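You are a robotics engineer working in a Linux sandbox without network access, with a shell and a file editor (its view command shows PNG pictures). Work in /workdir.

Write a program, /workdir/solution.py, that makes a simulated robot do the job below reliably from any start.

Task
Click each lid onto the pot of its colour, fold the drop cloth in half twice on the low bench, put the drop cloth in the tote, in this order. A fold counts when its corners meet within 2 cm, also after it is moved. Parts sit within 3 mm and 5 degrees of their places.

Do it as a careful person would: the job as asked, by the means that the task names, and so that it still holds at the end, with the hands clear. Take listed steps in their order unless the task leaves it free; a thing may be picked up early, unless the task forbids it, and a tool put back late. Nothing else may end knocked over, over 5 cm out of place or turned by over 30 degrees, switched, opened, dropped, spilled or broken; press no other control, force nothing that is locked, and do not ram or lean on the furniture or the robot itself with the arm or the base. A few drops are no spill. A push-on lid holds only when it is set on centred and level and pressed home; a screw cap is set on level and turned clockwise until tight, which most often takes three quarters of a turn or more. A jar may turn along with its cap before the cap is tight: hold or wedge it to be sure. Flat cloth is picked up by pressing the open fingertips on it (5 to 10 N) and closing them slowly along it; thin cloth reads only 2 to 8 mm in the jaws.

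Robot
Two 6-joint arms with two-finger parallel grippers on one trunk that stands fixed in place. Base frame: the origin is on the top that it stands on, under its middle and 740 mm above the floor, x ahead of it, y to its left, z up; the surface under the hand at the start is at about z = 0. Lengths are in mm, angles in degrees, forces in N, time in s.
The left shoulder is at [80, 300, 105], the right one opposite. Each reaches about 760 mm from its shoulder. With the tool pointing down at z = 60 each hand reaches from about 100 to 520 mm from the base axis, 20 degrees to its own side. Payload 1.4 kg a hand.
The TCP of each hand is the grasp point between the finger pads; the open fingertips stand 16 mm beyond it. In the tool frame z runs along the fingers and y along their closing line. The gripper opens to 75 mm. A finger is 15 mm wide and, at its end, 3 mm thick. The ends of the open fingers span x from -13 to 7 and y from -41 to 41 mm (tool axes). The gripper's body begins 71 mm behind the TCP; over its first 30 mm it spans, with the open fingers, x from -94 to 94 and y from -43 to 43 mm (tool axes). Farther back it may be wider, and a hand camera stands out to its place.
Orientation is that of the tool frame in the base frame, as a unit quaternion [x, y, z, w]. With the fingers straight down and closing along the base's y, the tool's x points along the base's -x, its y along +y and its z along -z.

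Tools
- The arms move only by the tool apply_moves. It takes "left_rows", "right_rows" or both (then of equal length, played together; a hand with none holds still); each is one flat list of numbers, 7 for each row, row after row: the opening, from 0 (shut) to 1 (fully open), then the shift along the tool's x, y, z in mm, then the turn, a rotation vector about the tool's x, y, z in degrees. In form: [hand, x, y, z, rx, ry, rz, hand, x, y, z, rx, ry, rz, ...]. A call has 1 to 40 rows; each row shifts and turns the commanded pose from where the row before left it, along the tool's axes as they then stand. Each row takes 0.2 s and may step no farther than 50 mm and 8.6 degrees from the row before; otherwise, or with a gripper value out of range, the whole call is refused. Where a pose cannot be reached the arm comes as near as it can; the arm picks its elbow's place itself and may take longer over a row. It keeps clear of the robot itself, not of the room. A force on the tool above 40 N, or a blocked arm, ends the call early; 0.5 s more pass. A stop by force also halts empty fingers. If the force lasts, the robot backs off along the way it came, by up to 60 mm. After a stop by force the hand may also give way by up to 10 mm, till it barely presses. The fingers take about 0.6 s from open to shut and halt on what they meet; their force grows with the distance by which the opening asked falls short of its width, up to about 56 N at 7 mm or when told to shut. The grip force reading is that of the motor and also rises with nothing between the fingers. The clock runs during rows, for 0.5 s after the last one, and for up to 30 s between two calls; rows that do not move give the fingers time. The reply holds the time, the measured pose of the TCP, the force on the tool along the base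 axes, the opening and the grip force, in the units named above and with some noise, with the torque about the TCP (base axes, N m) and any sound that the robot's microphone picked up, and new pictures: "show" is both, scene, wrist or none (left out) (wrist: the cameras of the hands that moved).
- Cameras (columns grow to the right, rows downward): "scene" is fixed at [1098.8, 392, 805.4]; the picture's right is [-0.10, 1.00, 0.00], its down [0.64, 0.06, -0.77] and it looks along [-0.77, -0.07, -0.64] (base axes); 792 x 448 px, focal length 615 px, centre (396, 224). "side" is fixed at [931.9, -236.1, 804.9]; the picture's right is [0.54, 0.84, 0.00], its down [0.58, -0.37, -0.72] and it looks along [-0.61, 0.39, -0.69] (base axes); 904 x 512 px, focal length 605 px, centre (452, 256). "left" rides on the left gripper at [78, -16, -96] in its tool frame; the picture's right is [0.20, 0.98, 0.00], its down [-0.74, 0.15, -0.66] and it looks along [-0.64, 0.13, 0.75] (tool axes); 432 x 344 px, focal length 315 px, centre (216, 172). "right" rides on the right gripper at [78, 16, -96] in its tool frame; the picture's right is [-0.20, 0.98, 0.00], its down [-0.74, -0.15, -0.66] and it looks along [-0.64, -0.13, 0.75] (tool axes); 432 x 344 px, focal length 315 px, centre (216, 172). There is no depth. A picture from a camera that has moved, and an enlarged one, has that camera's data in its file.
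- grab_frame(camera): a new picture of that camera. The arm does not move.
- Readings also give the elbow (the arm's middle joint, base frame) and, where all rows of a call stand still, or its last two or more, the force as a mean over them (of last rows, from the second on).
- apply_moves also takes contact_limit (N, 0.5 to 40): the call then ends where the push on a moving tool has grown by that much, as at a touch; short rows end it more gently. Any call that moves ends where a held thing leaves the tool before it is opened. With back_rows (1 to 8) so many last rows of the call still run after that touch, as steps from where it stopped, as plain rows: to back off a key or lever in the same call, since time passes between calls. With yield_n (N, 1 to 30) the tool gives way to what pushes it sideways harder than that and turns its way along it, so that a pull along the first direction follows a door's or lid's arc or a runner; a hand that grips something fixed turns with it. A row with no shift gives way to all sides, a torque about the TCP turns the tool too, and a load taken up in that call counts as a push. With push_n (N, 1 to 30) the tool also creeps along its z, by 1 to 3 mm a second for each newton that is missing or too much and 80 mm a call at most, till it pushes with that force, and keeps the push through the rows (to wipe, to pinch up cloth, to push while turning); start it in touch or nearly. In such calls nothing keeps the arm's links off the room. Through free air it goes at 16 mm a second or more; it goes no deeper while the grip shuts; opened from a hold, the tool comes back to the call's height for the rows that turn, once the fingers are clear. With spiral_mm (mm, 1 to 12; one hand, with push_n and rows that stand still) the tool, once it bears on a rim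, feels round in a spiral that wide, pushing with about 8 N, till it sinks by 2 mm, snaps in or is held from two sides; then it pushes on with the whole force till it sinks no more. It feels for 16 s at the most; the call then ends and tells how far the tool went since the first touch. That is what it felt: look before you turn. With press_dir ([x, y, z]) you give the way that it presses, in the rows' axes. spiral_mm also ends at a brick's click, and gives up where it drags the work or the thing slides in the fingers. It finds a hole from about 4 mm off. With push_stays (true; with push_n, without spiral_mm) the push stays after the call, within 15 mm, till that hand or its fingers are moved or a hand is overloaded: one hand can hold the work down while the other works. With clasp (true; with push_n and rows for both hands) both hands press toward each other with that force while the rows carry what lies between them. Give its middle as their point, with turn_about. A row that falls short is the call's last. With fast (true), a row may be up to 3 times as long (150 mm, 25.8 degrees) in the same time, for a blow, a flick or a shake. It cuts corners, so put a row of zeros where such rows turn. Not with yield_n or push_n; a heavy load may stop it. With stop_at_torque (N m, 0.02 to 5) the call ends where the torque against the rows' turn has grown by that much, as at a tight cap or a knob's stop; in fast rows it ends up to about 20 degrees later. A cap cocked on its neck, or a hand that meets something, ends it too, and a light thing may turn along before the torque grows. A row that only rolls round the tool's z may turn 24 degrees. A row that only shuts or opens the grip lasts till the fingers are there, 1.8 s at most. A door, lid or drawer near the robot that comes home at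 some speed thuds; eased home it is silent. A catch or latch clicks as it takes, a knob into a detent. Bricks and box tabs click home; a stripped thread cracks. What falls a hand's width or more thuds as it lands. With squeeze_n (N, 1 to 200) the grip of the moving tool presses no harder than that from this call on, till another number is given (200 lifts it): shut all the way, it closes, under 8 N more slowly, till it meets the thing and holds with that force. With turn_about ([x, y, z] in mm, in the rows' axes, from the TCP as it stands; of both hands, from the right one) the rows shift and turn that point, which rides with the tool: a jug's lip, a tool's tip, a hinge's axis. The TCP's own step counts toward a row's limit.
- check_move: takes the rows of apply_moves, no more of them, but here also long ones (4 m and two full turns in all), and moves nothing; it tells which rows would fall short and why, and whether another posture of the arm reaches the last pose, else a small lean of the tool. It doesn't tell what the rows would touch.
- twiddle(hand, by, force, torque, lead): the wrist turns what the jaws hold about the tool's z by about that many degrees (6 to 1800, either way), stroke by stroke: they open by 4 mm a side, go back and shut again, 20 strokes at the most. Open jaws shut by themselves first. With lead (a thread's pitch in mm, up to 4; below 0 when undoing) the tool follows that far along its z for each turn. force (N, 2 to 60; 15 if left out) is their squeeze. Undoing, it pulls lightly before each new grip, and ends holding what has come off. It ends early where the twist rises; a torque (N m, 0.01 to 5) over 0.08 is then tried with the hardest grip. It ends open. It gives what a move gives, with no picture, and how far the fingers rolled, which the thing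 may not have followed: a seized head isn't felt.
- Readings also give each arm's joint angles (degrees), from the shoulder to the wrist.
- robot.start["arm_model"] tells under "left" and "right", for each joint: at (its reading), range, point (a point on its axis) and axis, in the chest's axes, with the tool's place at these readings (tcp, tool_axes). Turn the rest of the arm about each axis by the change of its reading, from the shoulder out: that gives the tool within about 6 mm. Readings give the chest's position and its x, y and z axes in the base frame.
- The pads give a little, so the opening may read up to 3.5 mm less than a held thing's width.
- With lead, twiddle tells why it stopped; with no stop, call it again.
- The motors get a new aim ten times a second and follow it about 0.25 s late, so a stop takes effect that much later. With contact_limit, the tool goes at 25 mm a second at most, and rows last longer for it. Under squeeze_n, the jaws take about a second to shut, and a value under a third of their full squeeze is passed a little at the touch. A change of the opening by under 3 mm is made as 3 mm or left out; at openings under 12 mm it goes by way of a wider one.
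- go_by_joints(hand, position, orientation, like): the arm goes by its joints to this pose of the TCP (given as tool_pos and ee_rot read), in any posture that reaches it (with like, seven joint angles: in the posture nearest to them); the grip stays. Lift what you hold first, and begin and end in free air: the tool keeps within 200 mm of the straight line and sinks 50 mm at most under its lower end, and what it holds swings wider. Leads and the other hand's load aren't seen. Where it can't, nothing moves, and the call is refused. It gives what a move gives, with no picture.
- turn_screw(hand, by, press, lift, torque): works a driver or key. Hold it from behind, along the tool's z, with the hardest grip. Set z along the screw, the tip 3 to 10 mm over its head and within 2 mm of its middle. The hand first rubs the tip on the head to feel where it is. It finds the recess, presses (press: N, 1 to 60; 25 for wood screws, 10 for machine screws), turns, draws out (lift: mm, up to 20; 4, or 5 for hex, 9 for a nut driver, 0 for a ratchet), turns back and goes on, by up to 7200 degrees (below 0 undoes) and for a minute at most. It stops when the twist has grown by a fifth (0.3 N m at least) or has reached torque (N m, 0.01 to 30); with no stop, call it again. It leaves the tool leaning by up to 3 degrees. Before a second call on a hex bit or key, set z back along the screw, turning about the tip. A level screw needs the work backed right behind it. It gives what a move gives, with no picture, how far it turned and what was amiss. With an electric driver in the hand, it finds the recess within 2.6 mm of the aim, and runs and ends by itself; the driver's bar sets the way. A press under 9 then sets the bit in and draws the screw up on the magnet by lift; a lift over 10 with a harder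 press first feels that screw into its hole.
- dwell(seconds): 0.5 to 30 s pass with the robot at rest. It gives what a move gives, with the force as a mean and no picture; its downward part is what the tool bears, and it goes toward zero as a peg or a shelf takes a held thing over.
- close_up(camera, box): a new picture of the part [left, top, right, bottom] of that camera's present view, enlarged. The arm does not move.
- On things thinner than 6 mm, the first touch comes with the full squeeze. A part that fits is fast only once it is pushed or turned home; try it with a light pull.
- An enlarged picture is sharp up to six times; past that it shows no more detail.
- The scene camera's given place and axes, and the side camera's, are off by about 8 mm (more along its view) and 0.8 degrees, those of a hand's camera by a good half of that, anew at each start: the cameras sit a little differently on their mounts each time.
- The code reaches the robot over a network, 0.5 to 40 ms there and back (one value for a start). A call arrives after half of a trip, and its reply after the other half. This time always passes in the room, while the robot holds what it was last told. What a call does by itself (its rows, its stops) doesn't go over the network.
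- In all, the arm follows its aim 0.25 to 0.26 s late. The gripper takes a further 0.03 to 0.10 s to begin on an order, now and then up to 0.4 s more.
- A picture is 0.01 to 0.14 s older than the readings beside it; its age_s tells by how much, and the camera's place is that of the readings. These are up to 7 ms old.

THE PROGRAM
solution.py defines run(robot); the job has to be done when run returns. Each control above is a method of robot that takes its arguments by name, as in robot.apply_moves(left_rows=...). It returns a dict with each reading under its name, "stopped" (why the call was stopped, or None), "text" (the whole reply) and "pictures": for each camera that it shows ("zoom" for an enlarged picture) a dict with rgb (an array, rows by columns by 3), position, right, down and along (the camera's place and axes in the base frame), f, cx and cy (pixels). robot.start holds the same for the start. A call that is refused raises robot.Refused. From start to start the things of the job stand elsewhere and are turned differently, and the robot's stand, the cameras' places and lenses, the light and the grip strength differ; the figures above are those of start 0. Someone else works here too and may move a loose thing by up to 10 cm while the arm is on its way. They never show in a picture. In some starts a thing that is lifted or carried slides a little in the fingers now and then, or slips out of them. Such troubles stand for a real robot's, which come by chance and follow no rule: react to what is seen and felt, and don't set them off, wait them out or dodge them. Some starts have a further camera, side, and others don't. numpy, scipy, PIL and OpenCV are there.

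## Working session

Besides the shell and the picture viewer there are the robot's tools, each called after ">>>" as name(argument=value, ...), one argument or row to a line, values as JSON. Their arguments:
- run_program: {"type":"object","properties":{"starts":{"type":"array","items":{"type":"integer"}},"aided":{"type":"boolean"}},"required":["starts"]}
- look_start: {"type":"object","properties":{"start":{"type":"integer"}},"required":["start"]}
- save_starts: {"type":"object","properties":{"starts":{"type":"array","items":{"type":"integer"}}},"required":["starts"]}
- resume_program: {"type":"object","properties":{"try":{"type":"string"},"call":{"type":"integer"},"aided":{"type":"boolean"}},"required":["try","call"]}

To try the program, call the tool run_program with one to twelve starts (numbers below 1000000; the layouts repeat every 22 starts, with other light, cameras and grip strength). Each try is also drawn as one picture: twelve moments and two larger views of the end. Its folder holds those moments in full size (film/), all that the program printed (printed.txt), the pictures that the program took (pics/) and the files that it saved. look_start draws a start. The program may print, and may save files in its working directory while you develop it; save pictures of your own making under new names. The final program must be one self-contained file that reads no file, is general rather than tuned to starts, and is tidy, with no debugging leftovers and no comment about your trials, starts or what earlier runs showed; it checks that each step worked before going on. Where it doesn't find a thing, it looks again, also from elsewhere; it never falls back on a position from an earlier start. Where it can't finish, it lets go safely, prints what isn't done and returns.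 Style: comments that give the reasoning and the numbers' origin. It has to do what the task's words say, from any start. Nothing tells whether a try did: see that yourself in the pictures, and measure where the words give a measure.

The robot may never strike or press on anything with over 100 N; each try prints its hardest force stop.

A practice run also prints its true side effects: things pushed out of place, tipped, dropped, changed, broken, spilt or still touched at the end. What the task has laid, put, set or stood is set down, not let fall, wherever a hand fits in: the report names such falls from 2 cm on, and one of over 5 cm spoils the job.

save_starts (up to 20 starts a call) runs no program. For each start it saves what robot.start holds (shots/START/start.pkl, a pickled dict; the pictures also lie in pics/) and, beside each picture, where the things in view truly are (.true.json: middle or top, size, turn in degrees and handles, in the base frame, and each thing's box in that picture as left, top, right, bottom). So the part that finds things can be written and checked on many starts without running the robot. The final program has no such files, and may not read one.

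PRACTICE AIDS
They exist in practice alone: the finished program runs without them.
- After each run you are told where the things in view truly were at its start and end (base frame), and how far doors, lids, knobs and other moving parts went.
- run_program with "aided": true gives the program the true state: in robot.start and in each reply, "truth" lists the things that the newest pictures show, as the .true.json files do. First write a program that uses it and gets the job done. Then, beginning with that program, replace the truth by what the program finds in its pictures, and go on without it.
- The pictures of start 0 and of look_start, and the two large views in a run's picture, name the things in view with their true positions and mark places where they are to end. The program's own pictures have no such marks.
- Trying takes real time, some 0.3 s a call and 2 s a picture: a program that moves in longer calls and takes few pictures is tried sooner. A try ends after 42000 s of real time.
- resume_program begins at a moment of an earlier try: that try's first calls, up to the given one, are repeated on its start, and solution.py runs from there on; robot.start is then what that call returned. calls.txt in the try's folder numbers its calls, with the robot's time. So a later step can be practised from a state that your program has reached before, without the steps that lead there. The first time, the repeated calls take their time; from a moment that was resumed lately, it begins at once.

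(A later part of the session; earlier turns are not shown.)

```bash
cd /workdir; cat src/i_fold.py; cat exp/lab_flip.py exp/lab_stow.py exp/util.py mk.sh dev/devtools.py
```

```text
# ----------------------------------------------------------------------------
# Folding: the cloth hangs by one edge, its lower half is dragged onto the bench,
# and the hands come back over it to the lower edge.
# ----------------------------------------------------------------------------

HALF_LONG = LONG / 2 - 4  # the bend takes up a little
# A hanging edge digs in and rolls under, unless it is dragged for about 100 mm while it barely
# bears on the bench. The hands' way for that: ahead of where the edge comes to lie, and up from
# where it just touches.
DRAG_WAY = ((-85, 8), (115, -52))
DROP = 12.0  # let go this high, a corner has room to uncurl


def fit_edge(charts, frame, width):
    """The frame near this one whose open edge and sides part cloth from wood best, or None."""
    ahead, across, skew = grid(np.arange(-100, 171, 5), np.arange(-70, 71, 5), np.arange(-32, 33, 2) * DEG)
    frames = Frames(frame(ahead, width / 2 + across), frame.yaw + skew, frame.side)
    frames.origin = frames(0, -width / 2)
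    if not charts:
        return None
    # 1 is cloth, -1 wood, 0 unseen.
    evidence = np.clip(sum(2 * chart.cloth - chart.seen for chart in charts), -1, 1)
    pairs = [((7, at), (-7, at)) for at in np.linspace(10, width - 10, 20)]
    pairs += [((at, side + way), (at, side - way)) for at in np.linspace(10, 100, 7)
              for side, way in ((0, 7), (width, -7))]
    fits = sum(np.maximum(np.minimum(charts[0].at(evidence, frames(*inner)),
                                     -charts[0].at(evidence, frames(*outer))), 0) for inner, outer in pairs)
    fits -= np.abs(across) / 60  # with no side in view, the cloth is where it was meant to be
    near = fits > fits.max() - 1
    note('fit', fits.max(), near.sum(), frames.origin[near].mean(0), frames.origin[near].std(0), frames.yaw[near].mean() / DEG)
    if fits.max() < 8:
        return None
    return Frames(frames.origin[near].mean(0), frames.yaw[near].mean(), frame.side)


class Folder(Spreader):
    # A frame's origin is the far hand's corner of the open edge; the fold lies ahead.

    def inward(self, arm, frame):
        """The bisector of the open edge's corner on this arm's side."""
        return frame.yaw + (1 if arm is self.far else -1) * frame.side * np.pi / 4

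    def frame_of(self, ends):
        """The frame whose open edge runs between these two places."""
        far, near, side = at_height(ends[self.far], 0), ends[self.near], self.near.side
        return Frames(far, heading(near - far) - side * np.pi / 2, side)

    def fence(self, arm, frame, span):
        """The way from this hand to the other one on an edge."""
        return frame(0, span if arm is self.far else -span) - frame(0)

    def plan_fold(self, width, span, length, next_step):
        """next_step: the cost of what follows the fold, for frames."""
        ends = {self.far: (width - span) / 2, self.near: (width + span) / 2}

        def lying(f):
            rooms = [np.min([self.room(f(ahead, across)) for across in np.linspace(0, width, 4)], 0)
                     for ahead in (DRAG_WAY[0][0], -10, length / 4, length / 2 + 30)]
            return (shortfall(rooms[0], 30, -5) + sum(shortfall(room, 50, 5) for room in rooms[1:])) / 6

        def holding(f):
            return sum(self.strain_aloft(arm, f(ahead, across, up)) for arm, across in ends.items()
                       for ahead, up in ((DRAG_WAY[0][0], length - 20), (0.54 * length, 0.45 * length)))

        def taking(f):
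            return sum(self.strain_at_bench(arm, f(ahead, across), self.inward(arm, f) + arm.hold.yaw,
                                            fence=self.fence(arm, f, span))[0]
                       for arm, across in ends.items() for ahead in (10, 50)) / 2 + next_step(f)

        return cheapest(self.frames(np.arange(-50, 51, 10)), lying, holding, taking)

    def side_of(self, frame):
        """The frame whose open edge is the far side of the cloth that is folded once."""
        return Frames(frame(HALF_LONG), frame.yaw + frame.side * np.pi / 2, frame.side)

    def strain_at_side(self, frames):
        side = self.side_of(frames)
        return sum(self.strain_at_bench(arm, side(15, across - slide), self.inward(arm, side),
                                        fence=self.fence(arm, side, HALF_LONG - 30))[0]
                   for arm, across in ((self.far, 15), (self.near, HALF_LONG - 15))
                   for slide in (0, 40)) / 3

    def carry_edge(self, frame, width, span, stops, sags=(0, 0), **options):
        """Takes the held edge through these places (ahead, up); each hand lower by its sag."""
        ways = {arm: [frame(ahead, (width + side * span) / 2, up - sag) for ahead, up in stops]
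                for arm, side, sag in zip((self.far, self.near), (-1, 1), sags)}
        self.carry(ways, **options)

    def look_back(self, arm, frame, width):
        """The hand turns about its fingertips till its camera sees the lower edge."""
        yaw, lean, swing = grid(np.arange(60, 151, 10), np.arange(-30, 46, 10), np.arange(-45, 46, 10))
        inward = np.sign(self.inward(arm, frame) - frame.yaw)
        tools = tool_axes(frame.yaw + inward * yaw * DEG, lean * DEG, swing * DEG)
        q, mount = arm.for_tip(arm.tip, tools), self.mounts[arm]
        edge = frame(*grid(np.array([-40, 20, 80]), np.linspace(-30, width + 30, 9)))
        seen = (edge - arm.tip) @ tools @ mount.tool.T + mount.tcp + mount.tool @ TIP
        # The shut fingers hide a wedge below their tips.
        across, down = np.moveaxis(mount.pixel(seen) - mount.pixel(mount.tcp + mount.tool @ TIP), -1, 0)
        share = (mount.shows(seen, 8) & (np.abs(across) > 0.6 * down + 15)).mean(1)
        cost = (30 * (1 - share) + yaw / 30 + np.hypot(lean, swing) / 20
                + shortfall(arm.room_in_joints(q) / DEG, 12, 5)
                + shortfall(self.gap_between(arm, q), 40, 20) / 4)
        best = cost.argmin()
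        note('look back', arm.name, cost[best], share[best], yaw[best], lean[best], swing[best])
        if np.isfinite(cost[best]) and share[best] > 0.15:
            _, axes = pose_line(arm.pose, (arm.pose[0], tools[best]))
            path = arm.for_tip(arm.tip, axes)
            self.follow({arm: path if np.isfinite(path).all() else joint_line(arm.q, q[best])})
            return self.hand_shot(arm)
        return None

    def lay_lower_half(self, frame, width, span, hang, sags, wishes):
        """Gives the frame in which the lower edge has come to lie, if it shows."""
        (back, high), (ahead, low) = DRAG_WAY
        self.carry_edge(frame, width, span, [(back, hang + 30)], sags, wishes=wishes, speed=180,
                        rest=2, ease=GENTLY)
        see(self, 'hang')
        self.carry_edge(frame, width, span, [(back + 3, hang + high), (ahead, hang + low),
                                             (0.55 * hang, 0.5 * hang)], sags, speed=130)
        shots = [self.look_back(arm, frame, width) for arm in (self.far, self.near)]
        charts = [self.chart(shot, frame(50, width / 2), width / 2 + 130, 2.5) for shot in shots if shot]
        see(self, 'half')
        return fit_edge(charts, frame, width)

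    def take_stack(self, arm, corner, inset, **options):
        """Pinches all the layers at a corner of the folded cloth. Gives the corner as seen."""
        for _ in range(4):
            tool, chart = self.approach(arm, corner, inset, **options)
            seen = chart.stack(corner, 40)
            if not seen:
                self.set_jaws({arm: JAW})
                shot = self.look_at(arm, corner.place, corner.inward, self.drapes(50))
                corner = shot and self.chart(shot, corner.place, 170).stack(corner, 105) or corner
            elif norm(seen.place - corner.place) > 25:
                corner = seen
            elif self.pinch(arm, seen, tool, inset):
                keep(self, self.hand_shot(arm), 'shut')
                return seen
        raise Trouble("a corner of the folded cloth is not to be had")

    def find_lower_corners(self, frame, width, span, layered):
        """The hands creep back toward the lower edge till their cameras have its corners."""
        found = {}
        for ahead, up in ((50, 38), (30, 30), (10, 30)):
            self.carry_edge(frame, width, span, [(ahead, up)], speed=80)
            for arm, across in ((self.far, 0), (self.near, width)):
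                chart = self.chart(self.hand_shot(arm), frame(0, across), 90, 0.75)
                expected = Corner(frame(0, across), self.inward(arm, frame))
                if layered:
                    corners = [chart.stack(expected, 45)]
                else:
                    corners = [c for c in chart.corners(expected.place, 55, expected.inward, 24 * DEG)
                               if c.square and c.flat]
                note('lower', arm.name, frame(0, across), corners)
                if any(corners):
                    found[arm] = corners[0]
            if len(found) == 2:
                break
        return found

    def span_of(self, width):
        """The hands' distance when they hold an edge of this width."""
        return width - sum(arm.hold.inset[0] for arm in self.arms)

    def double_over(self, frame, width, length, layered=False):
        """Brings the held edge over the lower one. Gives that one's corners, if they lie flat."""
        arms, span, hang = (self.far, self.near), self.span_of(width), length - 11
        wishes = {arm: self.plan_touch(arm, frame(25, (width + side * span) / 2),
                                       self.inward(arm, frame) + arm.hold.yaw, alone=True,
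                                       fence=self.fence(arm, frame, span))
                  for arm, side in zip(arms, (-1, 1))}
        # Cloth leaves a raised hand upward and loops over, unless just its tip is pinched.
        sags = np.array([30.0 * (arm.opening > 1.5) for arm in arms])
        aimed, lower = frame, {}
        for attempt in range(7):
            if attempt:
                self.carry_edge(aimed, width, span - 15, [(130, 0.75 * hang), (20, hang + 30)], sags,
                                wishes=wishes, speed=180)
            laid = self.lay_lower_half(aimed, width, span, hang, sags, wishes)
            if not laid:
                continue
            ahead, across = np.transpose([frame.measure(laid(0, at)) - [0, at] for at in (0, width)])
            note('laid', ahead, across, 'sags', sags)
            # A side that hangs short touches late, and so lands too far ahead.
            sags = np.clip(sags + 0.75 * ahead, -20, 85)
            aimed = Frames(aimed(0, -across.mean()), frame.yaw, frame.side)
            if max(*np.abs(ahead), np.ptp(ahead), abs(across.mean())) > 35 + 10 * attempt:
                continue
            # On the way back the hands stay lower than they are ahead, which keeps the top layer taut.
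            self.carry_edge(laid, width, span, [(0.5 * hang, 0.43 * hang), (0.3 * hang, 0.24 * hang)], speed=130)
            lower = self.find_lower_corners(laid, width, span, layered)
            if len(lower) == 2:
                return lower
        # A hold that is twisted after all folds its side of the cloth over.
        for arm in arms:
            arm.hold.fit &= arm in lower
        return None

    def set_down_on(self, lower):
        """Lets the held corners go onto these. Gives how far from them they come to lie."""
        tips = {arm: c.place + turn(2, c.inward) @ arm.hold.inset + DROP * UP for arm, c in lower.items()}
        self.carry({arm: [tip + 8 * UP, tip + 2 * UP] for arm, tip in tips.items()}, speed=50, rest=1)
        for arm, tip in tips.items():
            self.settle(arm, tip, 2, 3)
            note('placed', arm.name, arm.tip - tip, 'yaw off', wrap(yaw_of(arm.pose[1]) - lower[arm].inward - arm.hold.yaw) / DEG)
            keep(self, self.hand_shot(arm))
        see(self, 'placed')
        self.let_go(self.arms, 45)
        see(self, 'folded')
        gaps = {}
        for arm, corner in lower.items():
            top = self.chart(self.hand_shot(arm), corner.place, 100, 0.75).top_corner(corner)
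            gaps[arm] = np.inf if top is None else norm(top - corner.place)
            note('gap', arm.name, gaps[arm], 'top at', top, 'lower', corner.place)
        self.carry({arm: [at_height(arm.tip, 110)] for arm in self.arms})
        return gaps

    def fold_once(self):
        for _ in range(3):
            self.take_short_edge()
            save(self, 'short')
            frame = self.plan_fold(SHORT, self.span_of(SHORT), LONG, self.strain_at_side)
            lower = self.double_over(frame, SHORT, LONG)
            if lower:
                self.set_down_on(lower)
                self.lower = lower
                save(self, 'once')
                return lower
        raise Trouble("the cloth's lower edge does not lie flat")

    def fold_again(self, lower):
        far, near = self.far, self.near
        frame = self.frame_of({arm: corner.place for arm, corner in lower.items()})
        length = norm(lower[far].place - lower[near].place)
        self.among(self.drapes(50), lambda: self.park(frame(0)[None], [far]))
        side = self.side_of(frame)
        # The open corners first: the other pinch draws at the cloth, and could part them.
        pair = self.take_stack(near, Corner(frame(0), self.inward(near, side)), 20,
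                               fence=self.fence(near, side, HALF_LONG - 30))
        bend = self.take_stack(far, Corner(side(0), self.inward(far, side)), 18)
        width = norm(pair.place - bend.place)
        see(self, 'side %d' % width)
        frame = self.plan_fold(width, self.span_of(width), length, lambda f: self.strain_at_bench(
            self.stower, f(20, width - 20), self.inward(near, f), opening=JAW)[0])
        self.carry({arm: [arm.tip + 60 * UP] for arm in self.arms})
        see(self, 'raised')
        lower = self.double_over(frame, width, length, layered=True)
        if not lower:
            raise Trouble("the folded cloth does not lie flat")
        self.set_down_on(lower)
        self.lower = lower
        save(self, 'twice')
        return lower[near]

    # -- into the tote --------------------------------------------------------

    @property
    def stower(self):
        return min(self.arms, key=lambda arm: norm(arm.base - self.tote.place))

    def plan_stow(self, arm):
        """The frame of the folded cloth in the tote and the hand's attitude at its corners."""
        best = np.inf, None, None
        for flip, skew, ahead, across in itertools.product((-90, 90), (0, -6, 6), (0, -12, 12), (0, -12, 12)):
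            frame = Frames(self.tote.place * [1, 1, 0], heading(self.tote.axes[:, 0]) + (flip + skew) * DEG, self.near.side)
            frame.origin = frame(ahead - SHORT / 4, across - HALF_LONG / 2, Tote.FLOOR)
            inward = self.inward(self.near, frame)
            tip = frame(0, HALF_LONG, 8) + turn(2, inward) @ arm.hold.inset
            off, lean, swing = grid(np.arange(-30, 31, 10), np.arange(-20, 41, 10), np.arange(-30, 31, 10))
            tools = tool_axes(inward + arm.hold.yaw + off * DEG, lean * DEG, swing * DEG)
            q = arm.for_tip(tip, tools)
            cost = (np.abs(off) / 5 + np.abs(lean - 8) / 8 + np.abs(swing) / 5 + np.hypot(ahead, across) / 5 + abs(skew) / 2
                    + shortfall(arm.room_in_joints(q) / DEG, 16, 9)
                    + shortfall(self.clearance(arm, q, 40, touch=30, ignore=[self.tote]), 20, 4) / 3)
            centres, radii = arm.bulk(np.nan_to_num(q), 40)
            cost += shortfall((self.tote.distance(centres + 12 * UP * (radii < 6)[:, None]) - radii).min(-1), 14, 5)
            if cost.min() < best[0]:
                best = cost.min(), frame, tools[cost.argmin()]
        if best[1] is None:
            raise Trouble("the tote stands out of reach")
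        note('stow', best[0], best[1].origin, best[1].yaw / DEG)
        return best[1:]

    def stow(self, corner):
        """One hand pinches the four corners together, so that they cannot part, and drags the
        cloth into the tote from one end to the other."""
        arm = self.stower
        self.among(self.drapes(50), lambda: self.park(corner.place[None], [self.other(arm)]))
        self.take_stack(arm, corner, 24)
        frame, tool = self.plan_stow(arm)
        tip = frame(0, HALF_LONG, 8) + turn(2, self.inward(self.near, frame)) @ arm.hold.inset
        tail = frame(SHORT / 2, 0)
        hang, way = norm(tail - tip), unit(at_height(tip - tail, 0))
        high = hang + Tote.HEIGHT + 30
        self.carry({arm: [arm.tip + 0.3 * hang * along(corner.inward) + 0.5 * hang * UP,
                          at_height(arm.tip + 0.5 * hang * along(corner.inward), high)]})
        see(self, 'lifted')
        self.carry({arm: [at_height(tail + 20 * way, high)]}, {arm: tool}, speed=180, rest=6)
        see(self, 'over')
        self.carry({arm: [tail + 20 * way + hang * UP, tail + hang * (0.45 * way + 0.62 * UP),
                          tail + hang * (0.85 * way + 0.25 * UP), tip + 6 * UP]}, speed=100, rest=1)
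        self.settle(arm, tip, 3, 2)
        see(self, 'in')
        self.let_go([arm])
        see(self, 'stowed')
def plan_release(m,arm,tip,fence,yaw0,way):
    off,lean,swing=grid(np.arange(-90,91,10),np.arange(-30,61,10),np.arange(-50,51,10))
    tools=tool_axes(yaw0+off*DEG,lean*DEG,swing*DEG)
    q=np.array([arm.for_tip(tip+k*way,tools) for k in (0,45)])
    spheres=arm.hand_bulk(20)
    bulge=((unit(fence)@tools)@(spheres[:,:3]-TIP).T+spheres[:,3]).max(-1)
    cost=(np.abs(off)/8+np.abs(lean+10)/15+np.abs(swing)/15+shortfall(arm.room_in_joints(q).min(0)/DEG,12,4)
          +shortfall(FENCE[arm is m.near]-bulge,32,20)/2+shortfall(m.clearance(arm,q[0],20,touch=30),25,10)/3)
    k=cost.argmin();note('release',arm.name,cost[k],off[k],lean[k],swing[k],q[0,k]/DEG,'bulge',bulge[k])
    return tools[k]
def inspect(m,places,side):
    m.among(m.drapes(50),lambda:m.park(np.array(places),[m.far]))
    m.set_jaws({m.near:JAW})
    for p in places:
        s=m.look_at(m.near,p,heading(p-m.near.base),m.drapes(50),220)
        if s: keep(m,s,'look')
def main(robot):
    m=load(robot,'049_start4',Folder,'once');m.take(robot.start)
    lower=m.lower;far,near=m.far,m.near
    frame=m.frame_of({arm:c.place for arm,c in lower.items()})
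    L=norm(lower[far].place-lower[near].place)
    m.among(m.drapes(50),lambda:m.park(frame(0)[None],[far]))
    side=m.side_of(frame);x=side(0,190)-side(0)
    pair=m.take_stack(near,Corner(frame(0),m.inward(near,side)),INSET,fence=-x)
    bend=m.take_stack(far,Corner(side(0),m.inward(far,side)),INSET-2,fence=x)
    c=along(side.yaw);start={a:at_height(a.tip,0) for a in m.arms}
    def go(stops,**k): m.carry({a:[start[a]+s*c+z*UP for s,z in stops] for a in (far,near)},**k)
    go([(0,50),(-30,185)],speed=100);see(m,'dragged')
    t=truth_corners(m);target=t[t[:,2].argsort()[0]]
    end=(target-start[near])@c;fold=end-L/2;note('end',end)
    outs={a:side.yaw+(1 if a is near else -1)*side.side*OUT[a is near]*DEG for a in m.arms}
    wishes={a:plan_release(m,a,start[a]+(end-SHORT_BY)*c+HIGH*UP,x*(1 if a is far else -1),outs[a],along(outs[a])) for a in m.arms}
    go([(fold+10,L/2-35),(end-70,55)],speed=100,wishes=wishes)
    go([(end-SHORT_BY,HIGH)],speed=60,rest=1);see(m,'placed')
    for a in m.arms: keep(m,m.hand_shot(a),'placed');note('tip',a.name,a.tip,side.measure(a.tip))
    m.set_jaws({a:OPEN for a in m.arms},2);m.wait(near,2)
    for a in m.arms: keep(m,m.hand_shot(a),'opened')
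    m.carry({a:[a.tip+50*along(outs[a])-SINK_BY*UP] for a in m.arms},speed=50,rest=1)
    for a in m.arms: keep(m,m.hand_shot(a),'pushed');a.hold=None
    m.set_jaws({a:40 for a in m.arms},2)
    m.carry({a:[at_height(a.tip,120)] for a in m.arms})
    inspect(m,[side(end,220),side(end,10)],side)
    m.among(m.drapes(50),lambda:m.park(np.array([side(end,0),side(end,220),side(fold,0),side(fold,220)])))
    see(m,'folded');note([side.measure(p) for p in truth_corners(m)])
    m.side=side;save(m,'twice')
def main(robot):
    m=load(robot,'052_start4',Folder,'twice');m.take(robot.start);side=m.side;a=m.near
    corner=Corner(V(530,188,1),side.yaw+135*DEG)
    tool,chart=m.approach(a,corner,29,both_ways=True)
    note(chart.stack(corner,30))
    m.pinch(a,corner,tool,26);keep(m,m.hand_shot(a),'shut');see(m,'shut')
    u=along(15*DEG);v=along(105*DEG);T=lambda p,q,z:at_height(m.tote.place,z)+p*u+q*v
    def wish(y,l): return {a:tool_axes(y*DEG,l*DEG)}
    m.carry({a:[V(540,215,20),V(530,290,25)]},wish(50,10),speed=70);see(m,'1')
    m.carry({a:[V(470,360,50),T(-10,-170,85)]},wish(85,10),speed=70);see(m,'2')
    m.carry({a:[T(-40,-90,90),T(-35,-10,70)]},wish(85,15),speed=70);see(m,'3')
    m.carry({a:[T(10,60,50)]},wish(65,25),speed=70);see(m,'4')
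    m.carry({a:[T(70,85,35),T(118,88,22)]},wish(50,35),speed=70);see(m,'5')
    m.let_go([a])
    m.set_jaws({a:JAW})
    for k in (-40,40):
        s=m.look_at(a,m.tote.place*[1,1,0],heading(m.tote.place-a.base)+k*DEG,m.drapes(70),380)
        if s: keep(m,s,'look')
    see(m,'end')
def V(*a): return np.array(a,float)
def truth_corners(m): return np.array([t for t in m.robot.truth if t['name']=='drop cloth'][0]['own_corners'])
def see(m,text):
    if not m.robot.truth: return note('##',text,'t=%.0f'%m.reply['clock'])
    t=[]
    for s in m.fixed_shots():
        keep(m,s,text);t=[t for t in m.robot.truth if t['name']=='drop cloth'] or t
    if not t: note('##',text,'not in view');return
    c=np.array(t[0]['own_corners'])
    note('##',text,'t=%.0f'%m.reply['clock'],c.astype(int).tolist(),'sides',norm(c-np.roll(c,-1,0)).astype(int),[(a.name[0],int(norm(c-a.tip).argmin()),int(norm(c-a.tip).min()),a.opening,'F' if a.hold.fit else 'N' if a.hold.neat else 'r') for a in m.arms if a.hold])
cd /workdir; cat exp/util.py - > exp/_x.py; python3 build.py exp/_x.py
import pickle, time, traceback, sys, os
np.set_printoptions(precision=1, suppress=True, linewidth=170)
_take = Mover.take
def take(self, reply):
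    _take(self, reply)
    extra = [l for l in reply['text'].split('\n') if not any(l.startswith(a) for a in ('clock', 'stops so far', 'left_', 'right_', 'chest', 'left joints', 'right joints', 'pics/', 'picture', 'Picture'))]
    if (extra or reply['stopped']) and not os.environ.get('QUIET'): note('   !', reply['clock'], reply['stopped'], [e[:150] for e in extra])
Mover.take = take
def slim(r):
    return dict(r, pictures={c: dict(p, rgb=int(p['rgb'].sum(dtype=np.int64))) for c, p in r.get('pictures', {}).items()})
class Recorder:
    def __init__(s, robot):
        s._r = robot; s.start = robot.start; s.Refused = robot.Refused; s.n = 0
        s._f = open('replies.pkl', 'wb'); pickle.dump(('start', {}, slim(robot.start)), s._f); s.truth = robot.start.get('truth')
    def __getattr__(s, name):
        def call(**k):
            r = getattr(s._r, name)(**k); s.n += 1; CALLS[0] = s.n
            pickle.dump((name, k, slim(r)), s._f); s._f.flush()
            if r.get('truth'): s.truth = r['truth']
            return r
        return call
def run(robot):
    main(robot if type(robot).__name__ == 'Replay' else Recorder(robot))
LOG = []
def note(*a):
    line = ' '.join('%.2f' % x if isinstance(x, float) else str(x) for x in a)
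    if os.environ.get('QUIET'): return
    if os.path.basename(os.getcwd()) == 'dev': print(line)
    else: open('notes.txt', 'a').write('%d: %s\n' % (CALLS[0], line))
CALLS = [0]
class _P(pickle.Pickler):
    def persistent_id(s, o):
        if isinstance(o, type) and globals().get(o.__name__) is o and o.__module__ == _P.__module__: return o.__name__
        if isinstance(o, Recorder): return 'robot'
def save(m, name='state'):
    m.sightings = []
    for s in [*m.wide.values(), *m.mounts.values()]: s.__dict__.pop('scores', None); s.__dict__.pop('tints', None)
    _P(open(name + '.pkl', 'wb')).dump(m.__dict__); print('saved', name, 'after own call', CALLS[0])
def load(robot, run, kind, name='state'):
    import glob
    class U(pickle.Unpickler):
        def persistent_load(s, n): return robot if n == 'robot' else globals()[n]
    d = U(open(glob.glob('/workdir/runs/%s*/%s.pkl' % (run, name))[0], 'rb')).load()
    m = kind.__new__(kind); m.__dict__.update(d); return m
def cloth(m, text=''):
    t = [t for t in m.robot.truth if t['name'] == 'drop cloth']
    if not t: print(text, 'cloth not in view'); return None
    c = np.array(t[0]['own_corners']); print(text, 't=%.0f' % m.reply['clock'], c.astype(int).tolist(), 'sides', norm(c - np.roll(c, -1, 0)), 'open', t[0]['lies_open'], 'top', t[0]['top_z']); return c
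def peek(m, text='', box=None):
    n = 'side' if 'side' in m.wide else 'scene'
    m.robot.grab_frame(camera=n); return cloth(m, text)
def keep(m, shot, tag=''):
    if os.path.basename(os.getcwd()) == 'dev' or not m.robot.truth: return
    t = [t for t in m.robot.truth if t['name'] == 'drop cloth']
    d = dict(rgb=shot.rgb, place=shot.place, axes=shot.axes, f=shot.f, centre=shot.centre, hidden=np.packbits(shot.hidden > 0), hand=isinstance(shot, HandShot), tag=tag, call=CALLS[0],
             corners=np.array(t[0]['own_corners']) if t else None, middle=t[0]['centre'] if t else None)
    pickle.dump(d, open('kept.pkl', 'ab'))
```

```bash
cd /workdir; python3 - <<'EOF'
import json,glob
t=json.load(open(sorted(glob.glob('shots/4/pics/*scene*.true.json'))[0]))
for x in (t if isinstance(t,list) else t.get('things',t)):
    print(x)
EOF
ls runs | tail -30; ls runs/057_start4; cat runs/057_start4/printed.txt | tail -30; cat dev/ks.py dev/ov.sh dev/nt.sh
```

```text
{'name': 'pot lid', 'centre': [443.0, -173.0, 19.0], 'size': [50.0, 50.0, 13.0], 'yaw': 68.0, 'tilt': 0, 'foot_top_z': [12.0, 25.0], 'box': [274, 316, 300, 341]}
{'name': 'pot lid', 'centre': [553.0, -191.0, 19.0], 'size': [50.0, 50.0, 13.0], 'yaw': 103.0, 'tilt': 0, 'foot_top_z': [12.0, 25.0], 'box': [285, 367, 312, 394]}
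{'name': 'pot lid', 'centre': [295.0, -189.0, 19.0], 'size': [50.0, 50.0, 13.0], 'yaw': 90.0, 'tilt': 0, 'foot_top_z': [12.0, 25.0], 'box': [245, 265, 269, 287]}
{'name': 'pot lid', 'centre': [365.0, -215.0, 19.0], 'size': [50.0, 50.0, 13.0], 'yaw': -74.0, 'tilt': 0, 'foot_top_z': [12.0, 25.0], 'box': [243, 295, 268, 319]}
{'name': 'drop cloth', 'centre': [460.0, 177.0, 26.0], 'corners': [[465.0, 40.0, 17.0], [500.0, 247.0, 14.0], [385.0, 292.0, 18.0], [391.0, 42.0, 1.0]], 'top_z': 83.0, 'own_corners': [[374.0, 268.0, 1.0], [449.0, 180.0, 1.0], [391.0, 42.0, 1.0], [525.0, 179.0, 1.0]], 'lies_open': 0.17, 'box': [368, 220, 473, 298]}
{'name': 'low bench', 'top': [250.0, 230.0, 0.0], 'size': [1480.0, 800.0], 'yaw': 90.0}
{'name': 'tote', 'top': [398.0, 597.0, 4.0], 'size': [228.0, 298.0], 'yaw': 105.0}
{'name': 'paint pot board', 'centre': [415.0, -135.0, 9.0], 'size': [170.0, 310.0, 18.0], 'yaw': 90.0, 'tilt': 0, 'foot_top_z': [0.0, 18.0], 'box': [240, 241, 368, 398]}
{'name': 'paint pot strip', 'centre': [415.0, -99.0, 33.0], 'size': [56.0, 266.0, 42.0], 'yaw': 90.0, 'tilt': 0, 'foot_top_z': [12.0, 54.0], 'box': [282, 248, 353, 363]}
{'name': 'tote', 'centre': [398.0, 597.0, 30.0], 'size': [240.0, 310.0, 60.0], 'yaw': 105.0, 'tilt': 0, 'foot_top_z': [0.0, 60.0], 'box': [525, 117, 651, 246]}
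043_start1
043_start13
043_start14
043_start15
043_start19
043_start2
043_start26
043_start5
043_start9
044_start0
044_start1
044_start13
044_start19
044_start2
044_start4
044_start6
044_start7
045_start4
046_start4
047_start4
048_start4
049_start4
050_start4
051_start4
052_start4
053_start4
054_start4
055_start4
056_start4
057_start4
calls.txt
film
film.png
kept.pkl
notes.txt
pics
printed.txt
replies.pkl
solution.py
"""ks.py RUN regex cols [width]: kept shots whose 'name tag H|F' matches; fixed ones cropped round the cloth"""
from kept import *
import re
cols=int(sys.argv[3]);W=int(sys.argv[4]) if len(sys.argv)>4 else 1700//cols
ims=[]
for s in shots(sys.argv[1]):
    t='%s %s %s'%(s.name,s.tag,'H' if s.hand else 'F')
    if not re.search(sys.argv[2],t): continue
    im=s.rgb
    if not s.hand and s.corners is not None:
        P=np.vstack([s.corners,[s.middle],2*np.array(s.middle)-s.corners]);u=s.pixel(P);c=(u.min(0)+u.max(0))/2;h=max(np.ptp(u[:,0])/2,np.ptp(u[:,1])/2/.8)+90/s.mm_per_pixel(P.mean(0));k=W/2/h
        im=cv2.warpAffine(im,np.array([[k,0,W/2-k*c[0]],[0,k,W*.4-k*c[1]]]),(W,int(W*.8)),flags=cv2.INTER_CUBIC)
    else: im=cv2.resize(im,(W,int(W*im.shape[0]/im.shape[1])),interpolation=cv2.INTER_AREA)[:int(W*.8)].copy()
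    ims.append(label(im,t[4:-2]))
print(len(ims));sheet(ims,cols,'/workdir/view/a.png')
for d in runs/$1_*; do echo "== ${d##*/}: $(grep -E '##|TROUBLE' $d/notes.txt | grep -v -E '## (flaps|trouble|hang|half)' | sed -E 's/^([0-9]+): ## /\1 /; s/ t=[0-9]+ \[\[.*\]\] sides \[[^]]*\]//; s/\(.([lr]).,\s*([0-9]), ([0-9]+), [0-9.]+, .([FNr]).\)/\1\2\4/g; s/[][,]//g; s/: TROUBLE/ !!/' | cut -c1-70 | tr '\n' '|')"; done
# nt.sh RUN regex
for d in /workdir/runs/$1*; do echo "== ${d##*/}"; grep -E "$2" $d/notes.txt | cut -c1-${3:-230}; done
```

```bash
cd /workdir; cat src/c_sight.py
```

```text
# ----------------------------------------------------------------------------
# Seeing the coloured things: outlines are matched in pictures, and one least
# squares fit settles the things' places and the errors of cameras and arms.
# ----------------------------------------------------------------------------

# Hue, its spread and the least saturation. Yellow is narrow: bare wood lies next to it.
HUES = {"red": (358, 22, 0.40), "yellow": (52, 11, 0.55),
        "green": (135, 40, 0.28), "blue": (220, 22, 0.42)}
RING = along(np.linspace(0, 2 * np.pi, 48, endpoint=False))


def colour_scores(rgb):
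    hsv = cv2.cvtColor(cv2.GaussianBlur(rgb.astype(np.float32) / 255, (0, 0), 0.7),
                       cv2.COLOR_RGB2HSV)
    lit = np.clip(hsv[..., 2] / 0.08 - 1, 0, 1)
    return {name: (np.clip(2 - 1.3 * np.abs((hsv[..., 0] - hue + 180) % 360 - 180) / spread, 0, 1)
                   * np.clip((hsv[..., 1] - saturation) / 0.25 + 0.5, 0, 1) * lit)
            for name, (hue, spread, saturation) in HUES.items()}


def colour_tints(rgb):
    """How far each pixel leans to each colour, above what bare wood shows. Unlike the
    scores, this still steps at an outline under glare or in deep shade."""
    r, g, b = np.moveaxis(cv2.GaussianBlur(rgb.astype(np.float32), (0, 0), 0.7), 2, 0)
    total = r + g + b + 50
    return {"red": np.maximum((r - g - 0.5 * np.maximum(g - b, 0)) / total, -0.03),
            "yellow": np.maximum((np.minimum(r, g) - b) / total, 0.07),
            "green": np.maximum((g - np.maximum(r, b)) / total, -0.01),
            "blue": np.maximum((b - np.maximum(r, g)) / total, 0.0)}


def shifts(directions):
    """Twists (speed at the origin, turn; one a column) of shifts along these rows."""
    return np.vstack([directions.T, 0 * directions.T])


def turns(axes, points):
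    """Twists of turns about axes through points."""
    return np.vstack([np.cross(points, axes).T, axes.T])


class Shot(View):
    """A view that knows where the arms hide things."""

    def __init__(self, picture):
        super().__init__(picture)
        self.hidden = np.zeros(self.rgb.shape[:2], np.uint8)

    @cached_property
    def scores(self):
        return colour_scores(self.rgb)

    @cached_property
    def tints(self):
        return {colour: tint + 0.04 * self.scores[colour]
                for colour, tint in colour_tints(self.rgb).items()}

    def hide(self, centres, radii, parts):
        depth = (centres - self.place) @ self.axes[2]
        rim = RING[::4] @ self.axes
        for part in parts:
            part = part[depth[part] > 15]
            if len(part):
                pixels = self.pixel(centres[part, None] + radii[part, None, None] * rim)
                pixels = np.clip(pixels, -9000, 9000).reshape(-1, 2).astype(np.int32)
                cv2.fillConvexPoly(self.hidden, cv2.convexHull(pixels), 1)

    def sees(self, points):
        return self.shows(points) & (self.sample(self.hidden, points) == 0)


class FixedShot(Shot):
    def __init__(self, picture, errors, arms):
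        super().__init__(picture)
        self.errors = errors
        self.update()
        for arm in arms:
            centres, radii = arm.bulk(arm.q)
            self.hide(centres, radii + 12, ARM_PARTS)

    def update(self):
        (place, axes), error = self.told, self.errors.value
        self.place = place + error[:3] @ axes
        self.axes = axes @ from_rotvec(error[3:] @ axes).T
        self.twists = {self.errors: np.hstack([shifts(axes), turns(axes, self.place)])}


class HandShot(Shot):
    # What the joints are off in one picture, beyond the arm's error model.
    PLAY = np.array([0.15, 0.06, 0.06, 0.08, 0.08, 0.08]) * DEG

    def __init__(self, picture, arm, other):
        super().__init__(picture)
        self.arm, self.reading, self.slack = arm, arm.reading.copy(), arm.slack
        self.opening = arm.opening
        self.play = Unknown(self.PLAY)
        place, tool = arm.forward(arm.reading)
        self.mount = (self.told[0] + arm.drift - place) @ tool, self.told[1] @ tool
        self.update()
        centres, radii = arm.bulk(arm.q, arm.opening)
        self.hide(centres, radii + arm.blur, ARM_PARTS[-2:])
        centres, radii = other.bulk(other.q)
        self.hide(centres, radii + 12, ARM_PARTS)

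    def update(self):
        errors = self.arm.errors
        self.q = self.arm.true_angles(self.reading) - [self.slack, 0, 0, 0, 0, 0] + self.play.value
        points, axes, self.tool = self.arm.chain(self.q)
        self.tcp = points[6]
        self.place = self.tcp + self.tool @ (self.mount[0] + errors.value[12:15])
        self.axes = self.mount[1] @ (self.tool @ from_rotvec(errors.value[15:18])).T
        joints = turns(axes, points[:6])
        self.twists = {self.play: joints, errors: np.hstack(
            [joints - shifts(self.arm.lever.T), joints * (self.reading - USUAL_POSTURE),
             shifts(self.tool.T), turns(self.tool.T, self.place), shifts(np.eye(3))])}


class Body:
    """A thing of one colour. Its pose is the middle of its foot and a rotation vector."""

    def __init__(self, colour, place, give, yaw=0.0):
        self.colour, self.yaw = colour, yaw
        self.pose = Unknown(give, np.r_[place, 0, 0, 0])

    @property
    def place(self):
        return self.pose.value[:3]

    @property
    def axes(self):
        return from_rotvec(self.pose.value[3:]) @ turn(2, self.yaw)

    @property
    def twists(self):
        return {self.pose: np.hstack([shifts(np.eye(3)), turns(np.eye(3), self.place)])}

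    def hides(self, points, eye):
        """Whether the thing, taken as an upright cylinder, is in the way to the eye."""
        way = eye - points
        last = np.maximum((self.place[2] + self.HEIGHT + 1 - points[:, 2]) / way[:, 2], 0)
        first = np.clip((self.place[2] - 1 - points[:, 2]) / way[:, 2], 0, last)
        nearest = ((self.place - points) * way)[:, :2].sum(1) / norm(way[:, :2]) ** 2
        passing = points + way * np.clip(nearest, first, last)[:, None]
        return (norm((passing - self.place)[:, :2]) < self.RADIUS + 2) & (last > 0)

    def distance(self, points):
        top = self.place[2] + self.HEIGHT + self.RADIUS * norm(self.axes[:2, 2])
        return post_distance(points, self.place, self.RADIUS, top)

    @staticmethod
    def arc(radius, z, chosen, up=0):
        """Points, tangents and the ways out of the colour, of part of a level circle."""
        ring = RING[chosen]
        return radius * ring + z * UP, np.cross(UP, ring), 0 * ring + up * UP if up else ring


# Sizes of the things, fitted to views from all round. Lids and pots stand on a board.
BOARD_TOP = 12.0


class Lid(Body):
    RADIUS, HEIGHT = 24.8, 13.0
    GIVE = [50, 50, 8, 12 * DEG, 12 * DEG, 1e-4]  # it may lean over the board's edge
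    LEVELS = (BOARD_TOP, 0.0, 50.0)  # on the board, on the bench, on the pots

    def settle(self):
        """A lid that is nearly level at the board's height lies flat on it."""
        if abs(self.place[2] - BOARD_TOP) < 3 and norm(self.pose.value[3:]) < 11 * DEG:
            self.pose.expected[2] = BOARD_TOP
            self.pose.give[2:5] = 0.3, 0.3 * DEG, 0.3 * DEG

    def outline(self, eye):
        front = RING @ unit(eye * [1, 1, 0]) - self.RADIUS / max(norm(eye[:2]), 1)
        return [self.arc(self.RADIUS, self.HEIGHT, front < -0.1),
                self.arc(self.RADIUS, 1.4, front > 0.25)]

    @classmethod
    def pattern(cls, towards):
        """Points in and round the colour, for an eye that lies this way."""
        front = (RING[::3] @ towards > 0)[:, None]
        inside = np.vstack([RING[::4] * 20, RING[::12] * 9]) + cls.HEIGHT * UP
        return inside, RING[::3] * (cls.RADIUS + 6) + np.where(front, 0, cls.HEIGHT) * UP


class Pot(Body):
    """White, with a coloured band low on its wall and paint below its rim."""
    RADIUS, BORE, HEIGHT, PAINT, BAND = 21.25, 18.9, 42.0, 34.4, (8.7, 27.4)
    LEVELS = (BOARD_TOP,)
    GIVE = [50, 50, 0.3, 0.2 * DEG, 0.2 * DEG, 1e-4]

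    def outline(self, eye):
        front = RING @ unit(eye * [1, 1, 0])
        wall = front - self.RADIUS / max(norm(eye[:2]), 1) > 0.3
        # The near rim hides this much of the paint.
        shade = (self.HEIGHT - self.PAINT) * norm(eye[:2]) / (eye[2] - self.HEIGHT) / self.BORE / 2
        return [self.arc(self.BORE, self.HEIGHT, front > shade + 0.2),
                self.arc(self.BORE, self.PAINT, front < -shade - 0.1),
                self.arc(self.RADIUS, self.BAND[1], wall, 1),
                self.arc(self.RADIUS, self.BAND[0], wall, -1)]

    @classmethod
    def pattern(cls, towards):
        front = along(heading(towards) + np.array([-0.7, -0.25, 0.25, 0.7]))
        inside = [RING[::8] * 9 - 4 * towards + cls.PAINT * UP, front * cls.RADIUS + 21 * UP]
        return np.vstack(inside), np.vstack([front * cls.RADIUS + 37 * UP,
                                             RING[::6] * (cls.RADIUS + 1) + cls.HEIGHT * UP])


class Tote(Body):
    HALF, HEIGHT, WALL, FLOOR = np.array([155.0, 120]), 60.0, 6.0, 4.0
    GIVE = [50, 50, 0.3, 0.1 * DEG, 0.1 * DEG, 20 * DEG]

    def outline(self, eye):
        parts = []
        for k, out in enumerate(RING[::12]):
            way = np.cross(UP, out)
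            wall, length = self.HALF[k % 2], self.HALF[1 - k % 2]
            z = 0 if eye @ out > wall else self.HEIGHT
            points = out * wall + z * UP + np.linspace(-0.8, 0.8, 16)[:, None] * length * way
            parts.append((points, 0 * points + way, 0 * points + out))
        return parts

    @classmethod
    def pattern(cls, towards):
        x, y = grid(np.linspace(-1, 1, 5), np.linspace(-1, 1, 5))
        edge = np.maximum(np.abs(x), np.abs(y)) == 1
        inside = np.c_[np.c_[x, y] * (cls.HALF - 12), 0 * x + cls.HEIGHT]
        outside = np.c_[np.c_[x, y] * (cls.HALF + 12), 0 * x][edge]
        outside[outside @ towards < 0, 2] = cls.HEIGHT
        return inside, outside

    def hides(self, points, eye):
        return np.zeros(len(points), bool)

    def distance(self, points):
        """To the walls and the floor: a hand may go inside."""
        yaw = heading(self.axes[:, 0])
        solid = box_distance(points, self.place, yaw, np.r_[self.HALF, self.HEIGHT])
        hollow = box_distance(points, self.place + (500 + self.FLOOR) * UP, yaw,
                              np.r_[self.HALF - self.WALL, 500])
        above = np.maximum(points[..., 2] - self.HEIGHT, 0)
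        return np.maximum(solid, np.where(hollow < 0, np.hypot(hollow, above), -np.inf))


def pattern_fit(shot, colour, kind, places, yaw=0.0):
    """How well such a thing at each of these places explains the picture, up to 1."""
    axes = turn(2, yaw)
    inside, outside = kind.pattern(unit((shot.place - places.mean(0)) * [1, 1, 0]) @ axes)
    score = shot.scores[colour]
    return (shot.sample(score, places[:, None] + inside @ axes.T).mean(1)
            - shot.sample(score, places[:, None] + outside @ axes.T).mean(1))


class Sighting:
    """Pixels that belong to points of a body; each counts across its edge only."""

    def __init__(self, shot, body, points, pixels, normals, noise=1.0):
        self.shot, self.body, self.noise = shot, body, noise
        self.points, self.pixels, self.normals = points, pixels, normals
        self.visible = len(points)  # how many points of the outline were in sight

    @property
    def share(self):
        return len(self.points) / self.visible

    def misfit(self):
        shot, body = self.shot, self.body
        points = body.place + self.points @ body.axes.T
        pixels = shot.pixel(points)
        depth = (points - shot.place) @ shot.axes[2]
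        slope = np.c_[self.normals * shot.f, -((pixels - shot.centre) * self.normals).sum(1)]
        slope = slope @ shot.axes / (depth[:, None] * self.noise)
        wrench = np.hstack([slope, np.cross(points, slope)])
        parts = {unknown: wrench @ twist for unknown, twist in body.twists.items()}
        for unknown, twist in shot.twists.items():
            parts[unknown] = parts.get(unknown, 0) - wrench @ twist
        return ((pixels - self.pixels) * self.normals).sum(1) / self.noise, parts

    @classmethod
    def of_points(cls, shot, body, points, pixels, noise):
        return cls(shot, body, np.repeat(points, 2, 0), np.repeat(pixels, 2, 0),
                   np.tile(np.eye(2), (len(points), 1)), noise)


def match_outline(shot, body, others, reach):
    """Seeks the body's colour edge within so many mm of where it is expected."""
    reach = np.clip(reach / shot.mm_per_pixel(body.place), 2, 40)
    axes = body.axes
    local, tangents, outward = (np.vstack(part) for part in
                                zip(*body.outline((shot.place - body.place) @ axes)))
    points = body.place + local @ axes.T
    visible = shot.sees(points)
    for other in others:
        if other is not body:
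            visible &= ~other.hides(points, shot.place)
    if visible.sum() < 6:
        return None
    local, points = local[visible], points[visible]
    pixels = shot.pixel(points)
    normals = unit(shot.pixel(points + 0.1 * tangents[visible] @ axes.T) - pixels)[:, ::-1] * [1, -1]
    out = shot.pixel(points + 0.1 * outward[visible] @ axes.T) - pixels
    normals *= np.sign((out * normals).sum(1))[:, None]

    def profile(image, steps):
        u = pixels[:, None] + steps[..., None] * normals[:, None]
        return map_coordinates(image, [u[..., 1], u[..., 0]], float, order=1, mode="nearest")

    steps = np.arange(-reach - 1.5, reach + 1.6, 0.5)
    score = profile(shot.tints[body.colour], steps)
    drop, steps = score[:, :-6] - score[:, 6:], steps[3:-3]
    best = (drop * (1 - 0.3 * (steps / reach) ** 2)).argmax(1)
    good = drop[np.arange(len(best)), best] > 0.035
    # The tint is not linear, which would shift the edge: place it halfway between the raw colours.
    fine = steps[best, None] + np.linspace(-2.5, 2.5, 11)
    rgb = np.stack([profile(shot.rgb[..., c], fine) for c in range(3)], -1)
    contrast = rgb[:, :1] - rgb[:, -1:]
    inner = ((rgb - rgb[:, -1:]) * contrast).sum(-1) / (norm(contrast) ** 2 + 1)
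    edge = fine[:, 0] + 0.5 * (np.clip(inner, 0, 1).sum(1) - 0.5)
    found = pixels + edge[:, None] * normals
    # From afar, blur runs neighbouring edges together.
    noise = max(1.0, reach / 4, (shot.mm_per_pixel(body.place) / 1.4) ** 2)
    sighting = Sighting(shot, body, local[good], found[good], normals[good], noise)
    sighting.visible = len(good)
    return sighting


def match_all(shot, bodies, reach, others=()):
    found = (match_outline(shot, body, [*bodies, *others], reach) for body in bodies)
    return [s for s in found if s and s.share > 0.3]


def adjust(sightings, unknowns, rounds=3):
    """Gauss-Newton on these unknowns, with little weight on stray edges."""
    ends = np.cumsum([len(u.give) for u in unknowns])
    columns = {u: np.arange(end - len(u.give), end) for u, end in zip(unknowns, ends)}
    give = np.concatenate([u.give for u in unknowns])
    shots = {s.shot for s in sightings}
    for _ in range(rounds):
        normal = np.eye(len(give))
        pull = np.concatenate([u.expected - u.value for u in unknowns]) / give
        for sighting in sightings:
            misfit, parts = sighting.misfit()
            parts = {u: part for u, part in parts.items() if u in columns}
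            if parts:
                index = np.concatenate([columns[u] for u in parts])
                slopes = np.hstack(list(parts.values())) * give[index]
                weighted = slopes.T / (1 + misfit ** 2)
                normal[np.ix_(index, index)] += weighted @ slopes
                pull[index] -= weighted @ misfit
        step = np.linalg.solve(normal, pull) * give
        for u in unknowns:
            u.value += step[columns[u]]
        for shot in shots:
            shot.update()


def lock_on(shot, bodies, unknowns, reach, others=()):
    """Matches and fits in turn, ever more narrowly. Gives the last sightings."""
    for reach in np.geomspace(reach, 1.5, 4):
        sightings = match_all(shot, bodies, reach, others)
        adjust(sightings, unknowns, 2)
    return sightings


def rough_shift(shot, bodies, reach):
    """Sightings of the bodies' middles, from the shift of the whole picture (up to so many
    pixels) that best lays their patterns on their colours."""
    steps = np.linspace(-reach, reach, 41)
    offsets = np.stack(grid(steps, steps), 1)
    total = np.zeros(len(offsets))
    for body in bodies:
        pattern = body.pattern(unit((shot.place - body.place) * [1, 1, 0]) @ body.axes)
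        for sign, points in zip((1, -1), pattern):
            u = shot.pixel(body.place + points @ body.axes.T) + offsets[:, None]
            total += sign * map_coordinates(shot.scores[body.colour], [u[..., 1], u[..., 0]],
                                            order=1).mean(1)
    best = offsets[(total - 0.1 * norm(offsets) / reach).argmax()]
    return [Sighting.of_points(shot, body, np.zeros((1, 3)), shot.pixel([body.place]) + best,
                               reach / 3)
            for body in bodies if shot.shows(body.place, -reach)]
```

```bash
cd /workdir/dev; cat ../runs/052_start4/notes.txt | cut -c1-220; python3 ks.py 052 '.' 5 340
```

```text
4: stack 0.83 Corner([220.1  76.2] in 25 angle 90 straight 0.00 hems [10.1  3.7]) expected [226.8  77.3   1. ]
4: pinch left Corner([220.1  76.2] in 25 angle 90 straight 0.00 hems [10.1  3.7]) yaw 21.21 lean 30.00
8: pressed [-1.6  0.9  1.3] [-0.9, 3.4, 6.1] level 1.13
10: shut [ 1.4 -4.7  1.4] 2.40 58.80
14: stack 0.92 Corner([425.5 -20.1] in 110 angle 90 straight 0.00 hems [5.5 2. ]) expected [442.8 -17.9   1. ]
14: pinch right Corner([425.5 -20.1] in 110 angle 90 straight 0.00 hems [5.5 2. ]) yaw 81.21 lean 15.00
18: pressed [ 0.6 -0.6  1.7] [-1.4, -1.7, 7.0] level 0.04
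20: shut [-1.6  0.1  2.1] 2.00 58.90
23: ## side t=921 [[362, 395, 1], [229, 76, 1], [227, 73, 11], [366, 386, 3]] sides [345  10 342  10] [('l', 1, 11, 2.4, 'r'), ('r', 1, 206, 2.0, 'r')]
23: carry {'right': array([418.5,  -5. ,  50. ]), 'left': array([239.8,  79.3,  50. ])} gap 55.07 clear [26, 30]
26: ## raised t=922 [[361, 392, 1], [227, 81, 48], [225, 78, 57], [365, 382, 3]] sides [341   9 339  10] [('l', 1, 11, 2.4, 'r'), ('r', 1, 206, 2.0, 'r')]
28: carry {'right': array([406.4, -32.4, 170. ]), 'left': array([227.7,  51.8, 170. ])} gap 45.92 clear [67, 28]
31: ## dragged t=926 [[309, 282, 1], [213, 52, 165], [211, 50, 175], [313, 273, 3]] sides [298  10 299  10] [('l', 1, 14, 2.4, 'r'), ('r', 1, 209, 2.0, 'r')]
31: end 213.42
31: release left -0.57 0 40 -40 [ 17.2   9.8  36.3 -35.1 -53.3 -66.2]
31: release right 7.84 0 50 0 [ 41.9  55.7 -37.1 -61.6  28.6  27.3]
31: carry {'right': array([480.4, 135.4,  55. ]), 'left': array([301.7, 219.6,  55. ])} gap 64.51 clear [56, 20]
34: ## over t=932 [[308, 279, 1], [294, 232, 52], [294, 235, 60], [312, 270, 3]] sides [70  8 69 10] [('l', 1, 12, 2.0, 'r'), ('r', 1, 207, 2.0, 'r')]
36: carry {'right': array([494.5, 167.5,  22. ]), 'left': array([315.8, 251.7,  22. ])} gap 114.27 clear [21, 32]
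39: ## placed t=936 [[307, 279, 1], [311, 260, 19], [311, 265, 27], [312, 270, 3]] sides [26  9 24 10] [('l', 1, 10, 2.0, 'r'), ('r', 1, 206, 2.0, 'r')]
40: tip left [314.9 250.5  22.4] [194.  225.2]
41: tip right [495.1 166.3  23.8] [189.6  26.4]
45: ## opened t=940 [[307, 279, 1], [307, 263, 15], [306, 262, 25], [312, 270, 2]] sides [21 10 25 10] [('l', 2, 14, 40.1, 'r'), ('r', 3, 212, 40.1, 'r')]
47: carry {'right': array([504.6, 190.3,  60. ]), 'left': array([325.9, 274.6,  60. ])} gap 110.61 clear [24, 31]
50: carry {'left': array([323.9, 273.3, 120. ]), 'right': array([510.6, 189.7, 120. ])} gap 114.57 clear [55, 50]
55: ## folded t=953 [[307, 279, 1], [307, 263, 15], [310, 276, 22], [312, 270, 2]] sides [21 15 20 10] []
55: [array([216.9, 244. ]), array([202.3, 237.5]), array([215.4, 240. ]), array([210.7, 235.8])]
28
```

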